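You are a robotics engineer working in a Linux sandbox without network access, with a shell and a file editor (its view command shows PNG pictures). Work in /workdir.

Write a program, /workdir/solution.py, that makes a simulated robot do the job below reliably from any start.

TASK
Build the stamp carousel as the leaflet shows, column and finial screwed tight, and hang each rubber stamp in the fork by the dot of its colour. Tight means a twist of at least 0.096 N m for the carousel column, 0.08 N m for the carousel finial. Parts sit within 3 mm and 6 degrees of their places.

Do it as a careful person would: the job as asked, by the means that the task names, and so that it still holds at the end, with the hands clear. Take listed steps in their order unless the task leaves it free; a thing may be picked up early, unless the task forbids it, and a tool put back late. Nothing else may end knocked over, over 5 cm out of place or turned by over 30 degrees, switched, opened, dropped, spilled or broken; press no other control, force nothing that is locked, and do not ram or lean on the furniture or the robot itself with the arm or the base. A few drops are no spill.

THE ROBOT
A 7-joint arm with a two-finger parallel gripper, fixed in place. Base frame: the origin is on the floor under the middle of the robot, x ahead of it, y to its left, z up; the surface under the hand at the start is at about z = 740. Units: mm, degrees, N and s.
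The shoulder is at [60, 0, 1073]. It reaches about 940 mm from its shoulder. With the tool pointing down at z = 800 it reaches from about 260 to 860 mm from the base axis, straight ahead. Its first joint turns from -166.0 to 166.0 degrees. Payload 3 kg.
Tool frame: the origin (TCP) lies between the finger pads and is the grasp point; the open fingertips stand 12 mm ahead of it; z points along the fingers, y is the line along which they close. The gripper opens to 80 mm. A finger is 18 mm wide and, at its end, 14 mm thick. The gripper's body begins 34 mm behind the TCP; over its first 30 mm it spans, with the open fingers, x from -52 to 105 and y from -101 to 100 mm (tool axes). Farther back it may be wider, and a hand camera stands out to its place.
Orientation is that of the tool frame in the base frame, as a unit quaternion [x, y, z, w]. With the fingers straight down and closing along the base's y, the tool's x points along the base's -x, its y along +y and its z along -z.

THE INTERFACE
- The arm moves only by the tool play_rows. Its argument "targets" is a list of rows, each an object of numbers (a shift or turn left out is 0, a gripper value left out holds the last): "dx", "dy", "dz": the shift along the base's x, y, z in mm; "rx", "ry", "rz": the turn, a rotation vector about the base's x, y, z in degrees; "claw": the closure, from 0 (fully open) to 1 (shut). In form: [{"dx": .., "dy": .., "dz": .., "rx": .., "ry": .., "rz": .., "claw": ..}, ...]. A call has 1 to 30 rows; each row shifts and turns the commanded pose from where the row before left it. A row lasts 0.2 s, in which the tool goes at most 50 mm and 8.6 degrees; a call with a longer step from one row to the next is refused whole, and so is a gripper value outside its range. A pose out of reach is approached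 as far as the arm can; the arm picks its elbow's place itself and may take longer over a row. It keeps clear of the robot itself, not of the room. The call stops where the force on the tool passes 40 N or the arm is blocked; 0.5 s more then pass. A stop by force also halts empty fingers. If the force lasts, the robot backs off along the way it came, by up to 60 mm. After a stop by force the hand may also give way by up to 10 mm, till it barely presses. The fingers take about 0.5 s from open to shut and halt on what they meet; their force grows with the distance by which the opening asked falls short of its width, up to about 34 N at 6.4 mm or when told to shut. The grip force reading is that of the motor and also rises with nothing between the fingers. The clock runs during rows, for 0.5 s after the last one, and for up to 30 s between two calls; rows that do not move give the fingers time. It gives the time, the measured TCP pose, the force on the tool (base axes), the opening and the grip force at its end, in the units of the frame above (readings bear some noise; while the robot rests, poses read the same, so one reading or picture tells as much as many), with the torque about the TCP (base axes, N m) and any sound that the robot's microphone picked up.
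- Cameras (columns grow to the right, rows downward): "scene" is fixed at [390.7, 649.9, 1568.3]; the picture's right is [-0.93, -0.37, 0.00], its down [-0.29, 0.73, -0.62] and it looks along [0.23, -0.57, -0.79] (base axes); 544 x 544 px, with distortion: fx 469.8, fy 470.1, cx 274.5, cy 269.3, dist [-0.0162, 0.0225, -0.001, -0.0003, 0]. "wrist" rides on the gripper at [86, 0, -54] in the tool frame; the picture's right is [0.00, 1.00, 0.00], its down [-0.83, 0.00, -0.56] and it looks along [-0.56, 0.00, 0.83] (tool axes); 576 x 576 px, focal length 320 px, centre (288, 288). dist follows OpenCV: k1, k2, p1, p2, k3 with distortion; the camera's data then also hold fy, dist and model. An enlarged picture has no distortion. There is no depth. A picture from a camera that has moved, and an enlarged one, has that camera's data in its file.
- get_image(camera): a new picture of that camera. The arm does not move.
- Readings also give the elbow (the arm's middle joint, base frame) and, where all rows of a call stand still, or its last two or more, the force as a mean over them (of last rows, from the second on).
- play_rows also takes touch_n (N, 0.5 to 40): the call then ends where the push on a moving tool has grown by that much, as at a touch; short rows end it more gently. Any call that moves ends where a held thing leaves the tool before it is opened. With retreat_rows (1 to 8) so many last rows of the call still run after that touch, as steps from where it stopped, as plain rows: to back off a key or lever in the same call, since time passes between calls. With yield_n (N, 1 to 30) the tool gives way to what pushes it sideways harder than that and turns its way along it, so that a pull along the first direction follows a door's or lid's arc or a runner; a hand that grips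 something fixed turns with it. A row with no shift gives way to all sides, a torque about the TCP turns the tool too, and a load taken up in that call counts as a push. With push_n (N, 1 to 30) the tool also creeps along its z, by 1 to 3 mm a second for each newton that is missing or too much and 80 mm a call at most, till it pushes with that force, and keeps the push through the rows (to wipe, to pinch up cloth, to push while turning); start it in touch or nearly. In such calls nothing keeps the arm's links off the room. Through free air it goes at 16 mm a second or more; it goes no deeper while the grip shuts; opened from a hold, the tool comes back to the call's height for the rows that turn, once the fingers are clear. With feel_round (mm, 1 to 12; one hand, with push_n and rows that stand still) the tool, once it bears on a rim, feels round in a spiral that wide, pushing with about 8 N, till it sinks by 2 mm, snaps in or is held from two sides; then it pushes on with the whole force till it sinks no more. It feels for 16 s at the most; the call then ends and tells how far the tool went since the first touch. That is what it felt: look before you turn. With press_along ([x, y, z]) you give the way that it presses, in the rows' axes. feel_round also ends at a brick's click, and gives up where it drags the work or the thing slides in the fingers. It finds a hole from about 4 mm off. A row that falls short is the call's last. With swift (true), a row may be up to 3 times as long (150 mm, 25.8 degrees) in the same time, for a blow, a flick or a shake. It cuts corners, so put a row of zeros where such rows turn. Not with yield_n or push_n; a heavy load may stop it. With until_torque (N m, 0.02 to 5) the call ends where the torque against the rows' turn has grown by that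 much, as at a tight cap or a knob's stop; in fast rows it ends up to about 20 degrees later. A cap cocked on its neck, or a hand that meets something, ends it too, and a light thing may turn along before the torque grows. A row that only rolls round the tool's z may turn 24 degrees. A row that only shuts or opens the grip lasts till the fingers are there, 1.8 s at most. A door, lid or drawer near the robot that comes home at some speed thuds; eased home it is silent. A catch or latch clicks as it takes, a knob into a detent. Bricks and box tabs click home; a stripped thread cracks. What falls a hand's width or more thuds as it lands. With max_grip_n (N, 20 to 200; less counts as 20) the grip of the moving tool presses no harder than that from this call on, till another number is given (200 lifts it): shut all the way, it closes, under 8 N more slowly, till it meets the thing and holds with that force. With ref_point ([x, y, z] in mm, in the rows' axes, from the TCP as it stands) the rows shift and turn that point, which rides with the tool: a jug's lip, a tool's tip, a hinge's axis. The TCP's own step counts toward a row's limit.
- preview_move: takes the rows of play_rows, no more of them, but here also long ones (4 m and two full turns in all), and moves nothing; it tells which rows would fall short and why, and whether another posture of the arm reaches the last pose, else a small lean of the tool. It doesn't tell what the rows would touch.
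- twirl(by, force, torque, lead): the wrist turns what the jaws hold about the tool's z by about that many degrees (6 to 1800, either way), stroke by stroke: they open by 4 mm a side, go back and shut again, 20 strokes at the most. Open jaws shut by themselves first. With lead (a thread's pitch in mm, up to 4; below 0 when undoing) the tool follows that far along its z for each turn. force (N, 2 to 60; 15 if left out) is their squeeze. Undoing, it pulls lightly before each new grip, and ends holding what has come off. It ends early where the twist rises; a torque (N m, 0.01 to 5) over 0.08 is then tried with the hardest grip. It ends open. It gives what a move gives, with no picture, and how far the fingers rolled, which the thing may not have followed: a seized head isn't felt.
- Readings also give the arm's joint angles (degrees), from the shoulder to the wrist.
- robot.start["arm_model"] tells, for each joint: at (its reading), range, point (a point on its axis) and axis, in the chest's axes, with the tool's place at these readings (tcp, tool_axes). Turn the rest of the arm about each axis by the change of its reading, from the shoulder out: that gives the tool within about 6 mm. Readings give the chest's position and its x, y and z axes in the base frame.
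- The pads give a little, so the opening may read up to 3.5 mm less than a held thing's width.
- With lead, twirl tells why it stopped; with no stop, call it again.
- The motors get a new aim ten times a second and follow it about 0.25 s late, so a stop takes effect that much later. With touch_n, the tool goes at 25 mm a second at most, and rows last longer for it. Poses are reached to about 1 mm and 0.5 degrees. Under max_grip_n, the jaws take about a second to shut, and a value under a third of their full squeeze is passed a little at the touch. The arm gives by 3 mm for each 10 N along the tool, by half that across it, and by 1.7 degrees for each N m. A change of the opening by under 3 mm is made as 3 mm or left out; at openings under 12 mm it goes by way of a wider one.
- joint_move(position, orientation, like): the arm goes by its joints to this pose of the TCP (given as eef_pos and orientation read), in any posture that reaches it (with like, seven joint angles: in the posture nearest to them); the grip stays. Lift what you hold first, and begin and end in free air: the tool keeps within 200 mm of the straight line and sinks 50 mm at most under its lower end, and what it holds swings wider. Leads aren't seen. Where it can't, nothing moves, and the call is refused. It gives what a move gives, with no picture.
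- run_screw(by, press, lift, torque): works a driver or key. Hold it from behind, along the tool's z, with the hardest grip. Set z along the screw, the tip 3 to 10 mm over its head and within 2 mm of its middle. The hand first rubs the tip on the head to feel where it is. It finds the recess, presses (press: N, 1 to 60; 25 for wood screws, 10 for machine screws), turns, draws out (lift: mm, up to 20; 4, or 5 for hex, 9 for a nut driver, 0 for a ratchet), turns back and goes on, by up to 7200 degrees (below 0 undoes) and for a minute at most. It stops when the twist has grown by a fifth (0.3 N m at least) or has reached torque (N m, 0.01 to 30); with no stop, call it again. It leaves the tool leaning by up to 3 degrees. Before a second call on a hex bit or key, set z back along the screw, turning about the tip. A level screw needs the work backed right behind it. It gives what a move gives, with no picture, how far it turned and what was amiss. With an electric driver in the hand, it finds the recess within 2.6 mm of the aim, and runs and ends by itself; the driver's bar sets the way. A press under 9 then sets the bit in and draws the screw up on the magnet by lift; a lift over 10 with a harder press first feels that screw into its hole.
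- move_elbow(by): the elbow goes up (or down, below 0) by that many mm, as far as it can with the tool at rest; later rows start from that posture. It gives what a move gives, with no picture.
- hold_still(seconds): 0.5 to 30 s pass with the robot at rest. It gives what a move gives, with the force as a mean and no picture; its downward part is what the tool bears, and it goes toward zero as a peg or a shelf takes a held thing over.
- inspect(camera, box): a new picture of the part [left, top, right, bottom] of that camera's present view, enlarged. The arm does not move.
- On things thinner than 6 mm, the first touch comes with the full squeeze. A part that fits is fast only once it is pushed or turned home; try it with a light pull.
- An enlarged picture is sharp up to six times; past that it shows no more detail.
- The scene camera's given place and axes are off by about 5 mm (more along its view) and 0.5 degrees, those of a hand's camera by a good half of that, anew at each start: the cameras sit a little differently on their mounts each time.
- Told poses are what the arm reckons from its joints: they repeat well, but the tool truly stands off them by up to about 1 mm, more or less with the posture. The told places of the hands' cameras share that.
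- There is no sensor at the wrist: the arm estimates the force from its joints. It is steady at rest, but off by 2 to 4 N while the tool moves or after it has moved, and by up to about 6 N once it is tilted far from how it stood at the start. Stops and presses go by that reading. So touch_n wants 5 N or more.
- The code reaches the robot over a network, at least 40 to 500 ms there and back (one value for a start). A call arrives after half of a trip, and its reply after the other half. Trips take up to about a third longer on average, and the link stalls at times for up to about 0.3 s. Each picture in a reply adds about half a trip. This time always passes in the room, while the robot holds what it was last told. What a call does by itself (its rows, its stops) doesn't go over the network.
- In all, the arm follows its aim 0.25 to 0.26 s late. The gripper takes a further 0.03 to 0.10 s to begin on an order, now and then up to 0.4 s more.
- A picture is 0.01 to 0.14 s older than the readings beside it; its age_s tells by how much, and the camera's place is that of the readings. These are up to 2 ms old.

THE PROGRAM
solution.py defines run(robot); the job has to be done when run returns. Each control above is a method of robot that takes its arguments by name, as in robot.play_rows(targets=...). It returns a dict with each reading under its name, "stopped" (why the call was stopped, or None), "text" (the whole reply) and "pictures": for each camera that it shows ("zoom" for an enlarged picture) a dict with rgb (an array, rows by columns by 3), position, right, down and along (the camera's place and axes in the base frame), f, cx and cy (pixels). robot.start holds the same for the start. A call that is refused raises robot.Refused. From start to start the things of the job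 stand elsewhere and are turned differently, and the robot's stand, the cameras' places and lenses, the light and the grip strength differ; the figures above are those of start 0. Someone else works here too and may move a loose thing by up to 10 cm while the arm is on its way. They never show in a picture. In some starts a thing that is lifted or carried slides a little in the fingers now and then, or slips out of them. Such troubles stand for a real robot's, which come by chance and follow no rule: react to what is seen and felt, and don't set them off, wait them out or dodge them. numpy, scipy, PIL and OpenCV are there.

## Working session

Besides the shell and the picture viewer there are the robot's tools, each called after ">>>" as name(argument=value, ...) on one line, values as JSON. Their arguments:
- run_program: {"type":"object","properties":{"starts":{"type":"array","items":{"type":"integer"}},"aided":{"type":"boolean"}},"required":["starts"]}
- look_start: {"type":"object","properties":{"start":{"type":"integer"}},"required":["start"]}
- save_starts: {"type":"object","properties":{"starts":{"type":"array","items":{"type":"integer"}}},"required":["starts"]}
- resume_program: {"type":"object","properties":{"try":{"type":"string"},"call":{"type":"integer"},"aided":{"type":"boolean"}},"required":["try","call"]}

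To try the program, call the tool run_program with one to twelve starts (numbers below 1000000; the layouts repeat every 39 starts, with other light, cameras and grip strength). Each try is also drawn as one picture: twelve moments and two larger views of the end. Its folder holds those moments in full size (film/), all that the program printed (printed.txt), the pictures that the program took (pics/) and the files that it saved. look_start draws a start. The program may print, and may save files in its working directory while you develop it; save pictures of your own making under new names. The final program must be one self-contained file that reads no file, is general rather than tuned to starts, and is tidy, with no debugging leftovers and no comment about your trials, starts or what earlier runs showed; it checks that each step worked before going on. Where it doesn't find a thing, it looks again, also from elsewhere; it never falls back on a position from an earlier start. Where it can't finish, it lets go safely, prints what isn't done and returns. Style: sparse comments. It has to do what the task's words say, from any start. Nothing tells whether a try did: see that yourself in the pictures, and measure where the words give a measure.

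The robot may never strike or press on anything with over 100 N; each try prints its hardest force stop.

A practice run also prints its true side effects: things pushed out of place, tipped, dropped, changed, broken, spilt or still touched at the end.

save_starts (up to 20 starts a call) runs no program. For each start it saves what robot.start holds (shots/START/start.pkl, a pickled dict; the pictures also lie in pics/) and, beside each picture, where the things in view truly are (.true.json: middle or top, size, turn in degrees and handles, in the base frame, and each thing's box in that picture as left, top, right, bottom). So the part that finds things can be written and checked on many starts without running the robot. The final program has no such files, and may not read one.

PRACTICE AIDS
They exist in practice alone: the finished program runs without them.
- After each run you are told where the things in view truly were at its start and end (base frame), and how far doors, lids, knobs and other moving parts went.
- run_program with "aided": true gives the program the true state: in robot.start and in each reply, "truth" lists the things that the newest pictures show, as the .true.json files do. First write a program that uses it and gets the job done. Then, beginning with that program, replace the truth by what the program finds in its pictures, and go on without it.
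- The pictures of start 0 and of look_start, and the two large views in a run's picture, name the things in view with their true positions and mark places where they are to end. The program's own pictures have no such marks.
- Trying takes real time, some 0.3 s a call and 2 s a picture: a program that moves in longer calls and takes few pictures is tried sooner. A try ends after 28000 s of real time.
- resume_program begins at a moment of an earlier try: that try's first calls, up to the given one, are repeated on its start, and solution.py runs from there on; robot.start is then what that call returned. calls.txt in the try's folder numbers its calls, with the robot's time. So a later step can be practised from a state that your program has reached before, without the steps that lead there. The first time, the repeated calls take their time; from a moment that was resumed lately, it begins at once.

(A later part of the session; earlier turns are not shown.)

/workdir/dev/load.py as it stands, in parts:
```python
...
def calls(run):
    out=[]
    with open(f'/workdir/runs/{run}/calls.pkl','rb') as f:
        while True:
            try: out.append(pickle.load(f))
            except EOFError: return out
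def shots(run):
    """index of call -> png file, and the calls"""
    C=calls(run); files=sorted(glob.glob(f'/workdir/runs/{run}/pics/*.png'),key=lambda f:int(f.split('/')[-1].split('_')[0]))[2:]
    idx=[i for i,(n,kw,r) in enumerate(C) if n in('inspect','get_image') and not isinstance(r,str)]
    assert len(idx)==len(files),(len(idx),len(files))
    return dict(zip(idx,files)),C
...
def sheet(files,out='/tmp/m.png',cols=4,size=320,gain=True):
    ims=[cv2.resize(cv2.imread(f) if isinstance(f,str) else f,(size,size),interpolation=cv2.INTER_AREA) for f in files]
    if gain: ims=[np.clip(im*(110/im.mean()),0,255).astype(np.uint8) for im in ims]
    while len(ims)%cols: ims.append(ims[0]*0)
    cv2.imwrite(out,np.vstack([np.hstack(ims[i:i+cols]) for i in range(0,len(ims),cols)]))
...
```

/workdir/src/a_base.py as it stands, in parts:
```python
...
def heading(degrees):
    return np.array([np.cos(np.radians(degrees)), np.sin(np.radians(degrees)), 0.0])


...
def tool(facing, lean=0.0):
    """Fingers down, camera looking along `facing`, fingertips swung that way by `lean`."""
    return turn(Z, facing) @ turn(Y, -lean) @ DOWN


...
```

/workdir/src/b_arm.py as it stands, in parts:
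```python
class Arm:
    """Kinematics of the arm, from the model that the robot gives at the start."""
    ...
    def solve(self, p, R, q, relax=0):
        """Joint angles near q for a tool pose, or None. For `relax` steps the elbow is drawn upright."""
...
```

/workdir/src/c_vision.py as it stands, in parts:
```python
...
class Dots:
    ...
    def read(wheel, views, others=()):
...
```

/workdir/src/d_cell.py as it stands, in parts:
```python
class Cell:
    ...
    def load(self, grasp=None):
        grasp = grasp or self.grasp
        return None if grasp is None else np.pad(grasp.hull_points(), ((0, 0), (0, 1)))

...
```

```bash
cd /workdir; cat dev/mk.sh; cat dev/rec.py; cat dev/load.py; cat dev/replay.py; cat lay.py; ls runs; nproc; free -g
```

```text
#!/bin/bash
# mk.sh [exp file]: dev build with recorder;  mk.sh final: clean build
cd /workdir
if [ "$1" = final ]; then cat src/*.py | grep -v '#D$' > solution.py; else cat src/*.py ${1:+dev/$1} dev/rec.py > solution.py; fi
python3 -m py_compile solution.py && rm -rf __pycache__


class Recorder:
    def __init__(self, robot):
        self.robot, self.start, self.Refused, self.log = robot, robot.start, robot.Refused, []
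        self.truth = {t['name']: t for t in robot.start.get('truth', [])}
        self.out = open('calls.pkl', 'wb')
        self.put(('start', {}, robot.start))

    def put(self, item):
        import pickle
        name, kw, r = item
        if isinstance(r, dict):
            r = dict(r)
            if name != 'start':
                r['pictures'] = {c: {k: v for k, v in p.items() if k != 'rgb'} for c, p in r['pictures'].items()}
        pickle.dump((name, kw, r), self.out); self.out.flush(); self.log.append(name)

    def __getattr__(self, name):
        def call(**kw):
            try:
                r = getattr(self.robot, name)(**kw)
            except self.robot.Refused as e:
                self.put((name, kw, str(e))); raise
            self.put((name, kw, r))
            for t in r.get('truth', []): self.truth[t['name']] = t
            return r
        return call


np.set_printoptions(precision=2, suppress=True, linewidth=200)
_run = globals().get('run')


def run(robot):
    import time
    rec, t0 = Recorder(robot), time.process_time()
    try:
        (globals().get('experiment') or _run)(rec)
    finally:
        rec.out.close()
        print('cpu', round(time.process_time() - t0), 'calls', len(rec.log))
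import pickle,glob,json,re,numpy as np,cv2
for f in ('a_base','b_arm','c_vision'): exec(open(f'/workdir/src/{f}.py').read())
np.set_printoptions(precision=2,suppress=True,linewidth=200)
def calls(run):
    out=[]
    with open(f'/workdir/runs/{run}/calls.pkl','rb') as f:
        while True:
            try: out.append(pickle.load(f))
            except EOFError: return out
def shots(run):
    """index of call -> png file, and the calls"""
    C=calls(run); files=sorted(glob.glob(f'/workdir/runs/{run}/pics/*.png'),key=lambda f:int(f.split('/')[-1].split('_')[0]))[2:]
    idx=[i for i,(n,kw,r) in enumerate(C) if n in('inspect','get_image') and not isinstance(r,str)]
    assert len(idx)==len(files),(len(idx),len(files))
    return dict(zip(idx,files)),C
def view(run,i,cam,F=None,C=None):
    if F is None: F,C=shots(run)
    p=dict(list(C[i][2]['pictures'].values())[0]); p['rgb']=cv2.imread(F[i])[...,::-1]
    w=[r['width'] for n,kw,r in C[:i] if not isinstance(r,str) and 'width' in r][-1]
    return View(p,cam,w)
def show(run,a,b):
    F,C=shots(run)
    for i in range(a,min(b,len(C))):
        n,kw,r=C[i]
        if isinstance(r,str): print(i,n,'REFUSED',r,kw)
        elif i in F: print(i,n,F[i].split('/')[-1])
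        else: print(i,n,r['time_s'],r['eef_pos'],'F',r['wrist_force'],'w',r['width'],'q',np.round(r['joint angles']).astype(int),(r['stopped'] or '')[:70],{k:v for k,v in kw.items() if k not in('targets','position','orientation','like')})
def at(run,t):
    return next(i for i,(n,kw,r) in enumerate(calls(run)) if not isinstance(r,str) and r.get('time_s',0)>=t)
def sheet(files,out='/tmp/m.png',cols=4,size=320,gain=True):
    ims=[cv2.resize(cv2.imread(f) if isinstance(f,str) else f,(size,size),interpolation=cv2.INTER_AREA) for f in files]
    if gain: ims=[np.clip(im*(110/im.mean()),0,255).astype(np.uint8) for im in ims]
    while len(ims)%cols: ims.append(ims[0]*0)
    cv2.imwrite(out,np.vstack([np.hstack(ims[i:i+cols]) for i in range(0,len(ims),cols)]))
def overlay(v,parts,others=(),size=640):
    im=np.clip(v.rgb*(110/v.rgb.mean()),0,255).astype(np.uint8)[...,::-1].copy(); k=size/im.shape[0]
    im=cv2.resize(im,(size,size))
    for part in parts:
        s,n,_=outline(v,part,others)
        for u in v.project(s): cv2.circle(im,tuple(((u+.5)*k-.5).round().astype(int).tolist()),1,(0,255,0),-1)
    return im
exec(open('/workdir/dev/load.py').read())
class Diverged(BaseException): pass
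class Replay:
    class Refused(Exception): pass
    def __init__(self,run,stop=10**9):
        self.F,self.C=shots(run); self.start=self.C[0][2]; self.i=0; self.stop=stop
    def __getattr__(self,name):
        def call(**kw):
            self.i+=1
            if self.i>=min(len(self.C),self.stop): raise Diverged('end')
            n,k,r=self.C[self.i]
            if (n in('inspect','get_image'))!=(name in('inspect','get_image')) or (n not in('inspect','get_image') and n!=name): raise Diverged(f'{self.i} {n} {name}')
            if isinstance(r,str): raise self.Refused(r)
            if self.i in self.F:
                p=dict(list(r['pictures'].values())[0]); p['rgb']=cv2.imread(self.F[self.i])[...,::-1]
                r=dict(r,pictures={'zoom':p,'wrist':p})
            return r
        return call
def old(run):
    g={}; exec(open(f'/workdir/runs/{run}/solution.py').read(),g); return g
import json,pickle,numpy as np
for s in range(39):
    t=json.load(open(f'shots/{s}/pics/000_scene.true.json'))['things']
    w=json.load(open(f'shots/{s}/pics/000_wrist.true.json'))['things']
    D={x['name']:x for x in w}; D.update({x['name']:x for x in t})
    st=[k for k in D if 'stamp' in k]
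    o=f'{s} '
    for k in ['carousel foot','carousel wheel','carousel column','brass collar','carousel finial']:
        if k in D:
            c=D[k]['centre']; o+=f"{k.split()[1][:3]}({c[0]:.0f},{c[1]:.0f} r{np.hypot(c[0]-60,c[1]):.0f} t{D[k]['tilt']}" +(f" y{D[k]['yaw']:.0f}" if k in('carousel foot','carousel column') else '')+') '
    P=np.array([D[k]['centre'][:2] for k in st]); r=np.hypot(P[:,0]-60,P[:,1]); dd=np.linalg.norm(P[:,None]-P[None],axis=2)+1e3*np.eye(len(P))
    print(o,len(st),f'r{r.min():.0f}-{r.max():.0f} d{dd.min():.0f}',set(D[k]['tilt'] for k in st))
002_start1
004_start0
005_start0
006_start0
007_start1
007_start20
007_start28
007_start37
007_start4
007_start9
008_start0
009_start1
010_start1
011_start1
012_start1
013_start0
013_start20
013_start37
013_start4
2
               total        used        free      shared  buff/cache   available
Mem:               3           0           3           0           0           3
Swap:              0           0           0
```

```bash
cd /workdir && python3 lay.py | cut -c1-220; cat shots/20/pics/000_scene.true.json | head -c 1500
```

```text
0 foo(660,100 r608 t0 y-90) whe(728,353 r756 t0) col(437,126 r397 t88 y-72) col(535,286 r554 t0) fin(387,407 r522 t0)  10 r410-741 d71 {0}
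1 foo(610,100 r559 t0 y-90) whe(695,525 r824 t0) col(500,149 r465 t88 y138) col(523,349 r580 t0) fin(389,142 r358 t0)  10 r386-701 d73 {0}
2 whe(649,473 r755 t0) col(479,429 r600 t88 y-95) col(371,545 r627 t0) fin(318,343 r429 t0)  10 r353-715 d62 {0}
3 whe(727,525 r849 t0) col(484,300 r519 t88 y-178) col(759,231 r736 t0) fin(545,490 r689 t0)  10 r384-706 d68 {0}
4 whe(398,680 r759 t0) col(322,413 r489 t88 y110) col(571,604 r791 t0) fin(166,661 r669 t0)  10 r534-875 d66 {0}
5 whe(707,421 r772 t0) col(459,396 r562 t88 y173) col(419,150 r389 t0) fin(649,616 r852 t0)  10 r481-784 d68 {0}
6 foo(710,150 r667 t0 y-90) whe(771,468 r851 t0) col(569,253 r568 t88 y4) col(527,123 r483 t0) fin(580,490 r714 t0)  10 r424-795 d71 {0}
7 foo(610,200 r585 t0 y-90) whe(651,523 r789 t0) col(459,294 r496 t88 y25) col(453,89 r403 t0) fin(320,330 r420 t0)  10 r396-675 d58 {0}
8 foo(610,200 r585 t0 y-90) whe(719,550 r858 t0) col(483,219 r476 t88 y95) col(457,606 r724 t0) fin(394,366 r495 t0)  10 r369-670 d58 {0}
9 foo(610,-200 r585 t0 y-90) whe(826,175 r786 t0) col(506,-62 r450 t88 y172) col(636,161 r598 t0) fin(445,-3 r385 t0)  10 r499-816 d59 {0}
10 whe(683,552 r832 t0) col(494,382 r578 t88 y-88) col(409,325 r477 t0) fin(415,506 r618 t0)  10 r330-680 d59 {0}
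11 foo(610,250 r604 t0 y-90) whe(626,460 r729 t0) col(418,462 r584 t88 y167) col(444,257 r462 t0) fin(394,547 r641 t0)  10 r347-660 d69 {0}
12 foo(660,150 r618 t0 y-90) whe(676,472 r776 t0) col(480,193 r462 t88 y145) col(537,56 r480 t0) fin(638,278 r641 t0)  10 r422-729 d67 {0}
13 foo(660,200 r632 t0 y-90) whe(727,553 r866 t0) col(458,180 r437 t88 y23) col(446,372 r536 t0)  10 r436-801 d80 {0}
14 foo(610,200 r585 t0 y-90) whe(686,434 r762 t0) col(416,358 r505 t88 y-174) col(767,189 r732 t0) fin(346,477 r556 t0)  10 r298-748 d72 {0}
15 foo(660,200 r632 t0 y-90) whe(715,525 r839 t0) col(420,303 r471 t88 y111) col(545,63 r489 t0) fin(511,403 r605 t0)  10 r418-766 d58 {0}
16 foo(710,100 r658 t0 y-90) whe(698,440 r775 t0) col(590,165 r555 t88 y148) col(716,257 r705 t0) fin(523,269 r535 t0)  10 r472-760 d71 {0}
17 foo(643,361 r686 t0 y-45) whe(495,568 r715 t0) col(428,332 r496 t88 y147) col(457,347 r527 t0) fin(252,506 r541 t0)  10 r516-861 d56 {0}
18 foo(660,200 r632 t0 y-90) whe(677,539 r819 t0) col(644,357 r684 t88 y35) col(430,272 r459 t0) fin(497,546 r699 t0)  10 r390-727 d58 {0}
19 whe(276,819 r847 t0) col(214,533 r555 t88 y148) col(450,595 r711 t0) fin(209,644 r661 t0)  10 r491-807 d66 {0}
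20 foo(610,200 r585 t0 y-90) whe(679,632 r885 t0) col(551,314 r583 t0 y-129) col(472,262 r488 t0) fin(431,590 r697 t0)  10 r327-681 d66 {0}
21 foo(610,100 r559 t0 y-90) whe(672,419 r742 t0) col(408,182 r393 t88 y-158) col(394,388 r512 t0) fin(397,271 r432 t0)  10 r400-738 d62 {0}
22 foo(610,100 r559 t0 y-90) whe(689,382 r736 t0) col(406,201 r400 t88 y-88) col(507,144 r470 t0) fin(540,239 r536 t0)  10 r409-696 d58 {0}
23 foo(660,200 r632 t0 y-90) whe(719,467 r808 t0) col(476,225 r473 t88 y158) col(455,478 r620 t0) fin(475,329 r530 t0)  10 r353-763 d57 {0}
24 whe(642,610 r843 t0) col(613,421 r695 t88 y175) col(719,313 r730 t0) fin(480,320 r528 t0)  10 r390-626 d61 {0}
25 foo(610,300 r626 t0 y-90) whe(607,653 r852 t0) col(384,375 r496 t88 y-173) col(450,489 r625 t0) fin(552,421 r648 t0)  10 r369-716 d55 {0}
26 foo(710,200 r680 t0 y-90) whe(749,541 r876 t0) col(445,314 r497 t88 y-48) col(582,363 r636 t0) fin(502,469 r644 t0)  10 r492-853 d62 {0}
27 whe(749,555 r885 t0) col(420,182 r403 t88 y-16) col(548,544 r731 t0) fin(492,253 r501 t0)  10 r436-773 d60 {0}
28 foo(643,361 r686 t0 y-45) whe(408,702 r784 t0) col(429,386 r534 t88 y-43) col(232,466 r497 t0) fin(318,254 r362 t0)  10 r532-893 d64 {0}
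29 whe(593,541 r759 t0) col(503,164 r472 t88 y-95) col(797,254 r780 t0) fin(590,315 r617 t0)  10 r371-739 d63 {0}
30 foo(610,0 r550 t0 y-90) whe(676,392 r730 t0) col(462,113 r418 t88 y-56) col(322,258 r368 t0) fin(536,222 r525 t0)  10 r419-728 d72 {0}
31 whe(756,536 r878 t0) col(426,422 r559 t88 y-165) col(560,274 r570 t0) fin(548,471 r678 t0)  10 r401-741 d61 {0}
32 foo(660,100 r608 t0 y-90) whe(715,503 r826 t0) col(510,235 r508 t88 y-155) col(498,381 r581 t0) fin(573,394 r647 t0)  10 r434-758 d63 {0}
33 foo(610,150 r570 t0 y-90) whe(731,566 r878 t0) col(432,306 r482 t88 y76) col(683,265 r677 t0) fin(324,385 r467 t0)  10 r388-719 d64 {0}
34 foo(660,150 r618 t0 y-90) whe(696,352 r727 t0) col(439,176 r418 t88 y125) col(545,153 r509 t0) fin(486,315 r530 t0)  10 r434-737 d62 {0}
35 foo(610,200 r585 t0 y-90) whe(651,530 r794 t0) col(384,301 r442 t88 y95) col(390,461 r567 t0) fin(404,515 r619 t0)  10 r341-702 d62 {0}
36 whe(407,717 r797 t0) col(503,453 r634 t88 y150) col(414,372 r514 t0) fin(334,491 r562 t0)  10 r479-841 d59 {0}
37 foo(360,644 r710 t0 y-45) whe(207,836 r849 t0) col(105,651 r653 t88 y-176) col(211,545 r566 t0) fin(32,684 r685 t0)  10 r431-806 d68 {0}
38 foo(502,502 r669 t0 y-45) whe(313,783 r823 t0) col(358,412 r508 t88 y55) col(494,716 r837 t0) fin(200,538 r556 t0)  10 r444-802 d64 {0}
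{"time_s": 0.0, "things": [{"name": "carousel wheel", "centre": [679.0, 632.0, 755.0], "size": [208.0, 206.0, 30.0], "yaw": -124.0, "tilt": 0, "foot_top_z": [740.0, 770.0], "box": [44, 330, 159, 406]}, {"name": "brass collar", "centre": [472.0, 262.0, 744.0], "size": [22.0, 22.0, 9.0], "yaw": 83.0, "tilt": 0, "foot_top_z": [740.0, 749.0], "box": [299, 299, 310, 309]}, {"name": "red rubber stamp", "centre": [540.0, 1.0, 776.0], "size": [38.0, 24.0, 72.0], "yaw": -99.0, "tilt": 0, "foot_top_z": [740.0, 812.0], "box": [332, 216, 346, 247]}, {"name": "orange rubber stamp", "centre": [653.0, -73.0, 776.0], "size": [38.0, 24.0, 72.0], "yaw": -116.0, "tilt": 0, "foot_top_z": [740.0, 812.0], "box": [308, 192, 324, 221]}, {"name": "yellow rubber stamp", "centre": [404.0, 92.0, 776.0], "size": [38.0, 24.0, 72.0], "yaw": -70.0, "tilt": 0, "foot_top_z": [740.0, 812.0], "box": [368, 249, 380, 283]}, {"name": "green rubber stamp", "centre": [672.0, 95.0, 776.0], "size": [38.0, 24.0, 72.0], "yaw": 47.0, "tilt": 0, "foot_top_z": [740.0, 812.0], "box": [264, 217, 280, 247]}, {"name": "blue rubber stamp", "centre": [494.0, 49.0, 776.0], "size": [38.0, 24.0, 72.0], "yaw": -96.0, "tilt": 0, "foot_top_z": [740.0, 812.0], "box": [339, 229, 355, 262]}, {"name": "purple rubber stamp", "centre": [717.0, -29.0, 776.0], "size": [38.0, 24.0, 72.0], "yaw": 23.0, "tilt": 0, "foot_top_z": [740.0, 812.0], "box": [278, 192, 293, 221]}, {"name": "pink rubber stamp", "centre": [622.0, -6.0, 776.0], "size": [38
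```

```bash
cd /workdir && ls runs/013_start0 | head; grep -v "label\|grasp\|wheel 0" runs/013_start20/printed.txt | cut -c1-200 | head -70
```

```text
calls.pkl
calls.txt
film
film.png
pics
printed.txt
solution.py
== look over the table at 0.0
   locate leaflet [822.21 235.45 740.06] True
   locate wheel [679.3  634.47 740.06] True
   locate foot [610.86 202.35 740.06] True
   locate column [552.61 316.78 740.06] True
   locate white stamp [388.8   17.22 740.06] True
   locate black stamp [ 721.75 -169.56  740.06] True
   locate yellow stamp [405.17  94.14 740.06] True
   locate orange stamp [655.33 -71.27 740.06] True
   locate red stamp [542.31   3.21 740.06] True
   locate brown stamp [ 533.32 -211.7   740.06] True
   locate pink stamp [624.41  -4.06 740.06] True
   locate purple stamp [719.31 -26.9  740.06] True
   locate blue stamp [495.53  50.66 740.06] True
   locate green stamp [674.46  97.36 740.06] True
   locate finial [430.39 593.29 740.06] True
   locate collar [473.04 264.59 740.06] True
   dots ['pink', 'brown', 'black', 'white', 'red', 'orange', 'yellow', 'green', 'blue', 'purple']
== screw the column on at 57.3
   stand foot 0.89 [610.08 200.16 740.06]
   fetch column [552.61 316.78 740.06] {'spin': 60, 'lean': 0, 'slant': 0}
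   refind column 0.8 0.65 [551.13 314.39 740.06] [-1.48 -2.39 -0.  ]
   refind column 0.82 0.49 [550.71 314.56 740.06] [-0.42  0.17 -0.  ]
   mount column [ 0.99  0.25 -9.22] [-0.4 -3.3 -0.4] stopped in row 11: the force on the tool changed by as much as was asked; the commanded pose now lies on the row's line, as far along as the tool g
   fitted column 0.79 [-0.14  0.01  4.45] [-0.  0.  1.]
   twirl [609.4 200.6 895.4] 63.9 None 487.0
   twirl [609.5 200.1 892.2] 43.6 the twist at the wrist rose to the torque asked for 908.0
   press [609.9 199.8 892. ] -69.7 None
   proof [609.6 199.6 891.8] -68.3 the twist at the wrist rose to the torque asked for 1.0
   fitted column 0.74 [-0.02 -0.09 -0.69] [0. 0. 1.]
== clear the table round the foot at 301.3
   refind green stamp 0.96 0.93 [671.77  95.68 740.06] [-2.69 -1.68 -0.  ]
   refind green stamp 0.96 0.63 [672.41  95.65 740.06] [ 0.65 -0.03 -0.  ]
   refind green stamp 0.9 0.38 [672.88  95.78 740.06] [ 0.47  0.13 -0.  ]
   park green stamp [ 440.52 -123.61  739.62] True
== put the wheel on at 345.6
   stand column 0.7 [610.09 199.99 768.06]
   fetch wheel [679.6  631.86 739.62] None
   refind finial 0.82 0.62 [430.04 590.09 740.06] [-0.36 -3.2  -0.  ]
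   refind finial 0.58 0.27 [428.54 589.33 740.06] [-1.5  -0.76 -0.  ]
   refind finial 0.88 0.24 [429.43 589.96 740.06] [ 0.89  0.63 -0.  ]
   park finial [409.13 583.59 739.62] True
   fetch wheel [679.6  631.86 739.62] None
   refind finial 0.86 0.61 [406.74 582.7  739.62] [-2.39 -0.9   0.  ]
   refind finial 0.86 0.22 [406.43 582.42 739.62] [-0.3  -0.27 -0.  ]
   park finial [409.13 583.59 739.62] True
   fetch wheel [679.6  631.86 739.62] None
   refind finial 0.84 0.6 [407.92 582.14 739.62] [-1.21 -1.45  0.  ]
   refind finial 0.88 0.22 [407.33 582.11 739.62] [-0.59 -0.03 -0.  ]
   park finial [409.13 583.59 739.62] True
   fetch wheel [679.6  631.86 739.62] None
   refind finial 0.83 0.63 [407.56 584.45 739.62] [-1.57  0.86  0.  ]
   refind finial 0.89 0.27 [407.13 584.3  739.62] [-0.42 -0.15 -0.  ]
   park finial [409.13 583.59 739.62] True
   fetch wheel [679.6  631.86 739.62] None
   refind finial 0.82 0.62 [407.41 581.89 739.62] [-1.72 -1.71  0.  ]
   refind finial 0.86 0.27 [407.13 581.74 739.62] [-0.28 -0.15 -0.  ]
   park finial [409.13 583.59 739.62] True
   fetch wheel [679.6  631.86 739.62] None
   refind finial 0.81 0.61 [411.36 583.88 739.62] [2.23 0.29 0.  ]
   refind finial 0.88 0.29 [410.66 583.8  739.62] [-0.7  -0.08 -0.  ]
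   park finial [409.13 583.59 739.62] True
   fetch wheel [679.6  631.86 739.62] None
   refind finial 0.84 0.61 [407.61 582.34 739.62] [-1.52 -1.25  0.  ]
   refind finial 0.86 0.22 [406.93 582.33 739.62] [-0.67 -0.01 -0.  ]
   park finial [409.13 583.59 739.62] True
put the wheel on: no good grip on the wheel was found
   stand column 0.57 [610.18 199.91 768.06]
   fetch wheel [679.6  631.86 739.62] None
   refind finial 0.84 0.61 [411.1  583.54 739.62] [ 1.97 -0.05  0.  ]
```

```bash
cd /workdir && cat > /tmp/a.py <<'E'
exec(open('/workdir/dev/load.py').read())
F,C=shots('013_start20')
ks=sorted(F)
print([(k,C[k][0]) for k in ks[:25]])
z=[k for k in ks if C[k][0]=='inspect'][:4]
sheet([F[k] for k in z],cols=2,size=500)
E
python3 /tmp/a.py
```

```text
[(3, 'get_image'), (5, 'get_image'), (7, 'get_image'), (9, 'get_image'), (11, 'get_image'), (13, 'get_image'), (15, 'get_image'), (17, 'get_image'), (19, 'get_image'), (21, 'get_image'), (23, 'inspect'), (25, 'inspect'), (27, 'inspect'), (29, 'inspect'), (31, 'inspect'), (34, 'inspect'), (36, 'inspect'), (38, 'inspect'), (41, 'get_image'), (44, 'inspect'), (47, 'inspect'), (51, 'inspect'), (55, 'inspect'), (57, 'inspect'), (60, 'inspect')]
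```

View /tmp/m.png

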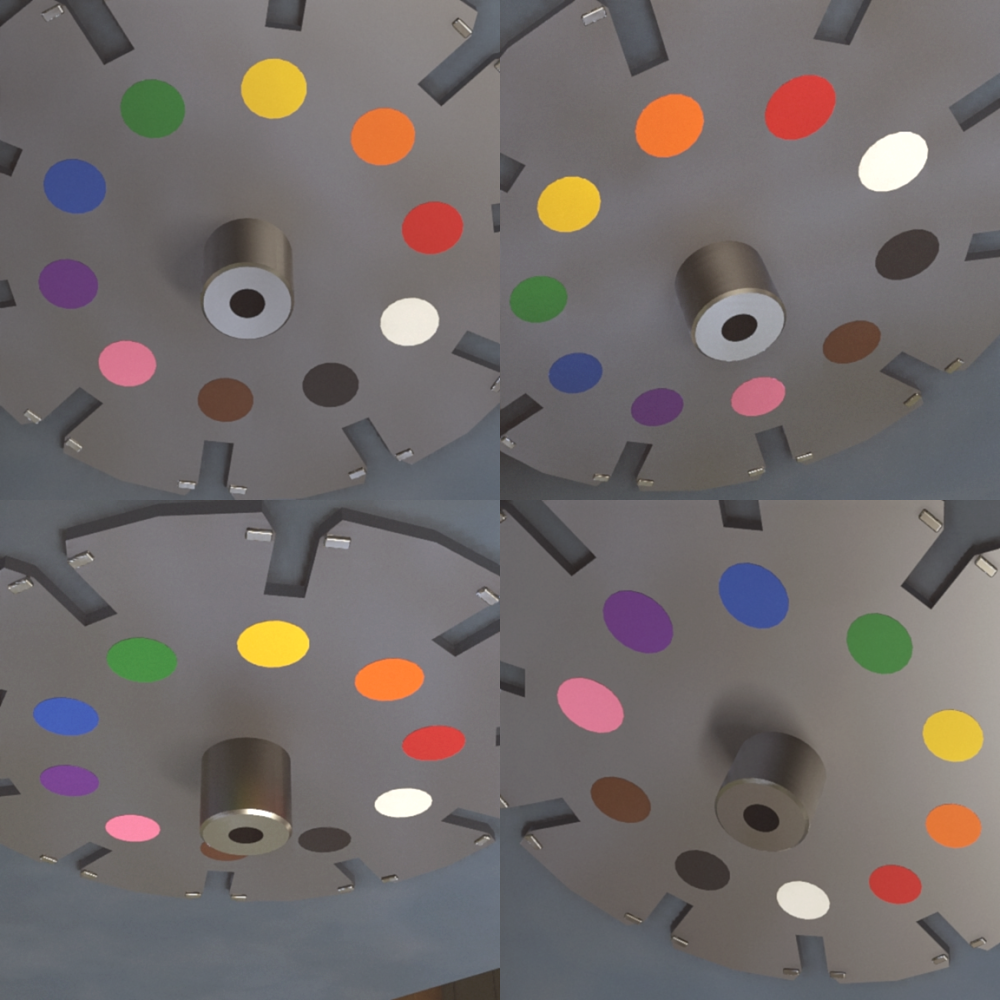

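```bash
cd /workdir && cat > /tmp/a.py <<'E'
exec(open('/workdir/dev/load.py').read())
C=calls('013_start4')
for i,(n,kw,r) in enumerate(C):
    if isinstance(r,str): print(i,n,r,kw); print(C[i-1][2].get('eef_pos'),C[i-1][2].get('joint angles'),C[i-1][0],C[i-1][2].get('width')) if not isinstance(C[i-1][2],str) else None
arm=Arm(C[0][2])
print(arm.low,arm.high)
for lim in (44,38,33,30.5):
  for z in (752,762,799):
    out=[]
    for lean in (-12,-22,-32,-42,-48,-55,-62,-70):
        best=0
        for r in range(780,930,2):
            p=arm.base+r*heading(30)+z*Z
            q=arm.solve(p,tool(30+180,lean),[30,15,0,115,0,50,170],relax=8)
            q2=arm.solve(p,tool(30,-lean),[30,15,0,115,0,50,0],relax=8)
            if any(x is not None and x[3]>lim for x in (q,q2)): best=r
        out.append(best)
    print(lim,z,out)
print(tool(0,-48))
E
python3 /tmp/a.py 2>&1 | cut -c1-400
```

```text
276 joint_move it found no way there; nothing moved {'position': [740.9298351521925, -22.447659206247167, 929.7138814414036], 'orientation': [0.36273583828565703, 0.8907030967803798, 0.11111312512291914, -0.25044875410842343], 'like': [-7.886215486554551, 50.57904359936809, 0.1950155507595312, 61.288202727574394, 18.996599163085335, 93.81631202020918, 33.52819744436643]}
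[893.9, 255.4, 929.1] [16.0, 58.1, 1.9, 60.5, -7.5, 29.8, -170.8] play_rows 22.8
277 joint_move it found no way there; nothing moved {'position': [740.9298351521925, -22.447659206247167, 929.7138814414036], 'orientation': [0.36273583828565703, 0.8907030967803798, 0.11111312512291914, -0.25044875410842343], 'like': [-7.886215486554551, 50.57904359936809, 0.1950155507595312, 61.288202727574394, 18.996599163085335, 93.81631202020918, 33.52819744436643]}
278 joint_move it found no way there; nothing moved {'position': [740.9298351521925, -22.447659206247167, 929.7138814414036], 'orientation': [0.36273583828565703, 0.8907030967803798, 0.11111312512291914, -0.25044875410842343], 'like': [-7.886215486554551, 50.57904359936809, 0.1950155507595312, 61.288202727574394, 18.996599163085335, 93.81631202020918, 33.52819744436643]}
279 joint_move it found no way there; nothing moved {'position': [740.9298351521925, -22.447659206247167, 929.7138814414036], 'orientation': [0.36273583828565703, 0.8907030967803798, 0.11111312512291914, -0.25044875410842343], 'like': [-7.886215486554551, 50.57904359936809, 0.1950155507595312, 61.288202727574394, 18.996599163085335, 93.81631202020918, 33.52819744436643]}
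280 joint_move it found no way there; nothing moved {'position': [740.9298351521925, -22.447659206247167, 929.7138814414036], 'orientation': [0.36273583828565703, 0.8907030967803798, 0.11111312512291914, -0.25044875410842343], 'like': [-7.886215486554551, 50.57904359936809, 0.1950155507595312, 61.288202727574394, 18.996599163085335, 93.81631202020918, 33.52819744436643]}
[-158.  -93. -158.   30. -158.  -27. -203.] [158.  93. 158. 168. 158. 173. 113.]
44 752 [826, 850, 868, 878, 878, 876, 868, 0]
44 762 [828, 852, 870, 880, 882, 880, 872, 0]
44 799 [834, 860, 880, 892, 894, 892, 888, 874]
38 752 [830, 856, 872, 882, 884, 880, 872, 0]
38 762 [832, 858, 876, 886, 886, 884, 878, 0]
38 799 [838, 864, 884, 896, 898, 898, 892, 880]
33 752 [834, 858, 876, 884, 886, 882, 872, 0]
33 762 [836, 860, 878, 888, 890, 886, 878, 0]
33 799 [840, 868, 886, 898, 902, 900, 894, 880]
30.5 752 [834, 858, 876, 886, 886, 882, 872, 0]
30.5 762 [836, 860, 878, 888, 890, 886, 878, 0]
30.5 799 [842, 868, 888, 900, 902, 902, 896, 880]
[[-0.67  0.   -0.74]
 [ 0.    1.    0.  ]
 [ 0.74  0.   -0.67]]
```

```bash
cd /workdir && grep -n "==\|mount\|fitted\|stand\|press\|proof\|twirl" runs/013_start0/printed.txt | cut -c1-170 | head -60; python3 - <<'E'
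exec(open('/workdir/dev/load.py').read())
C=calls('013_start0')
for i,(n,kw,r) in enumerate(C):
    if not isinstance(r,str) and 'width' in r and 25<r['width']<28.5: print(i,n,r['time_s'],r['eef_pos'],r['wrist_force'],r['width'],r['finger_force'])
E
```

```text
1:== look over the table at 0.0
19:== screw the column on at 51.3
20:   stand foot 0.52 [660.09  99.93 740.79]
28:   mount column [ -1.02   0.67 -10.98] [-1.2  2.6  1.8] stopped in row 12: the force on the tool changed by as much as was asked; the commanded pose now lies on the ro
29:   fitted column 0.61 [ 0.12 -0.11  3.42] [-0. -0.  1.]
30:   twirl [659.2 100.6 893.2] 118.9 None 970.0
31:   twirl [658.8 100.1 891.1] -18.2 the twist at the wrist rose to the torque asked for 416.0
32:   press [658.8 100.2 891.1] -87.3 stopped in row 15: the torque grew by the amount asked; the commanded pose is now the measured one
33:   proof [658.8  99.8 891.2] -82.9 the twist at the wrist rose to the torque asked for 2.0
34:   fitted column 0.6 [-1.09 -0.21 -1.58] [ 0. -0.  1.]
35:== clear the table round the foot at 277.9
43:== put the wheel on at 312.3
44:   stand column 0.45 [659.18  99.66 768.79]
46:   stand column 0.51 [659.32  99.45 768.79]
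54:   mount wheel [  0.04   0.47 -13.56] [-0.7  0.  -0.9] stopped in row 14: the force on the tool changed by as much as was asked; the commanded pose now lies on the row
56:   mount wheel [ -0.47   1.01 -25.96] [-1.5  4.1 -1.7] None
58:   mount wheel [  0.16   2.24 -51.78] [-5.4  1.7  2.5] None
59:   fitted wheel 0.87 [ 0.19  1.56 -1.62] [0. 0. 1.]
60:== put the collar on at 428.4
61:   stand wheel 0.94 [659.52 100.72 867.17]
70:   mount collar [  0.1   -0.8  -12.43] [1.2 0.7 2.4] stopped in row 15: the force on the tool changed by as much as was asked; the commanded pose now lies on the row's
72:   mount collar [  0.35  -0.68 -12.42] [-0.5  0.4  7.8] None
74:   mount collar [ -0.32   1.68 -22.17] [ 1.2 -0.4  1.3] stopped in row 10: it sank and bears again, or is held from two sides; the commanded pose is now the measured o
75:   fitted collar 0.69 [-0.03  1.78 -1.13] [ 0.   -0.01  1.  ]
76:== screw the finial on at 504.8
77:   stand wheel 0.8 [659.65 100.78 867.17]
82:   stand wheel 0.86 [659.62 100.8  867.17]
93:   mount finial [ 0.76  0.44 -3.28] [1.6 1.  0.9] stopped in row 9: the force on the tool changed by as much as was asked; the commanded pose now lies on the row's lin
94:   fitted finial 0.68 [-0.03  1.25  4.82] [-0.04  0.03  1.  ]
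95:   twirl [658.9 101.5 924.1] 118.4 None 970.0
96:   twirl [658.5 101.  920.7] 119.0 None 900.0
97:   twirl [658.8 100.9 920. ] -17.4 the twist at the wrist rose to the torque asked for 262.0
98:   press [658.8 101.2 920.3] -96.2 stopped in row 12: the torque grew by the amount asked; the commanded pose is now the measured one
99:   proof [658.7 101.2 920.5] -94.4 the twist at the wrist rose to the torque asked for 2.0
100:   fitted finial 0.7 [-0.3   0.68 -2.18] [-0.   -0.03  1.  ]
101:== hang the white stamp at 832.4
118:== hang the red stamp at 874.5
136:== hang the orange stamp at 923.6
154:== hang the yellow stamp at 973.9
172:== hang the black stamp at 1023.7
191:== hang the brown stamp at 1083.7
208:== hang the pink stamp at 1124.7
226:== hang the purple stamp at 1173.0
241:== hang the blue stamp at 1213.1
265:== hang the green stamp at 1290.1
38 play_rows 74.5 [441.0, 51.7, 968.9] [1.8, 0.0, -1.2] 25.5 0.0
39 joint_move 77.4 [423.3, 169.6, 869.5] [3.1, 1.2, 1.1] 25.5 0.0
40 play_rows 78.8 [423.1, 169.8, 831.8] [2.2, 2.0, 2.0] 25.5 0.0
42 play_rows 81.0 [422.8, 168.9, 789.4] [1.9, 2.0, 2.7] 25.5 0.1
43 play_rows 82.8 [422.8, 169.0, 761.0] [0.4, 1.6, 2.4] 25.5 0.1
68 play_rows 124.8 [660.4, 99.6, 972.2] [0.3, -0.1, 1.8] 28.4 0.0
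69 joint_move 126.7 [660.4, 99.0, 942.5] [0.5, 0.2, 1.1] 28.4 0.0
70 play_rows 129.6 [660.4, 98.7, 896.6] [0.9, 1.7, 1.1] 28.4 0.1
81 play_rows 261.7 [658.8, 99.8, 891.2] [1.1, -0.2, 0.1] 27.9 0.0
82 play_rows 264.0 [658.6, 99.5, 951.4] [0.9, -0.2, -0.4] 27.9 0.0
```

```bash
cd /workdir && python3 - <<'E'
exec(open('/workdir/dev/load.py').read())
D=pickle.load(open('dev/fits013.pkl','rb'))
for run,(mount,tone,table,fits) in D.items():
    print(run,mount,table,len(fits))
print(D['013_start0'][3][:3])
E
cat runs/013_start0/calls.txt | head -5; ls /workdir /workdir/dev
```

```text
013_start0 [-4.98  0.75  1.95  0.12  0.38  0.3 ] 739.2604720177914 257
013_start4 [-0.8   0.74  1.33 -0.09 -0.12  0.13] 739.7138814414036 62
013_start20 [-1.21 -1.   -2.19  0.02  0.08 -0.15] 739.6206873777002 245
013_start37 [-0.89 -0.68 -1.74  0.2  -0.1  -0.38] 739.9683730080101 163
[(34, 'foot', None, array([660.09,  99.93, 740.79]), array([[ 1.  , -0.02, -0.  ],
       [ 0.02,  1.  , -0.  ],
       [ 0.  ,  0.  ,  1.  ]]), [30, 32, 34], False), (37, 'foot', None, array([658.56,  99.34, 740.79]), array([[ 1.  , -0.03,  0.  ],
       [ 0.03,  1.  , -0.  ],
       [-0.  ,  0.  ,  1.  ]]), [37], False), (37, 'column', None, array([459.91,  53.01, 754.91]), array([[-0.  , -0.95, -0.31],
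       [ 0.03, -0.31,  0.95],
       [-1.  , -0.01,  0.03]]), [37], False)]
1 0.9 s play_rows
2 2.4 s joint_move
3 2.5 s get_image
4 4.4 s joint_move
5 4.5 s get_image
/workdir:
dev
lay.py
mont.py
pics
runs
shots
solution.py
src
start0

/workdir/dev:
ba.pkl
ba.py
col.py
exp.py
fits013.pkl
geo.py
hand.py
kin.py
leaf.py
load.py
mk.sh
rec.py
replay.py
see.py
t_det.py
```

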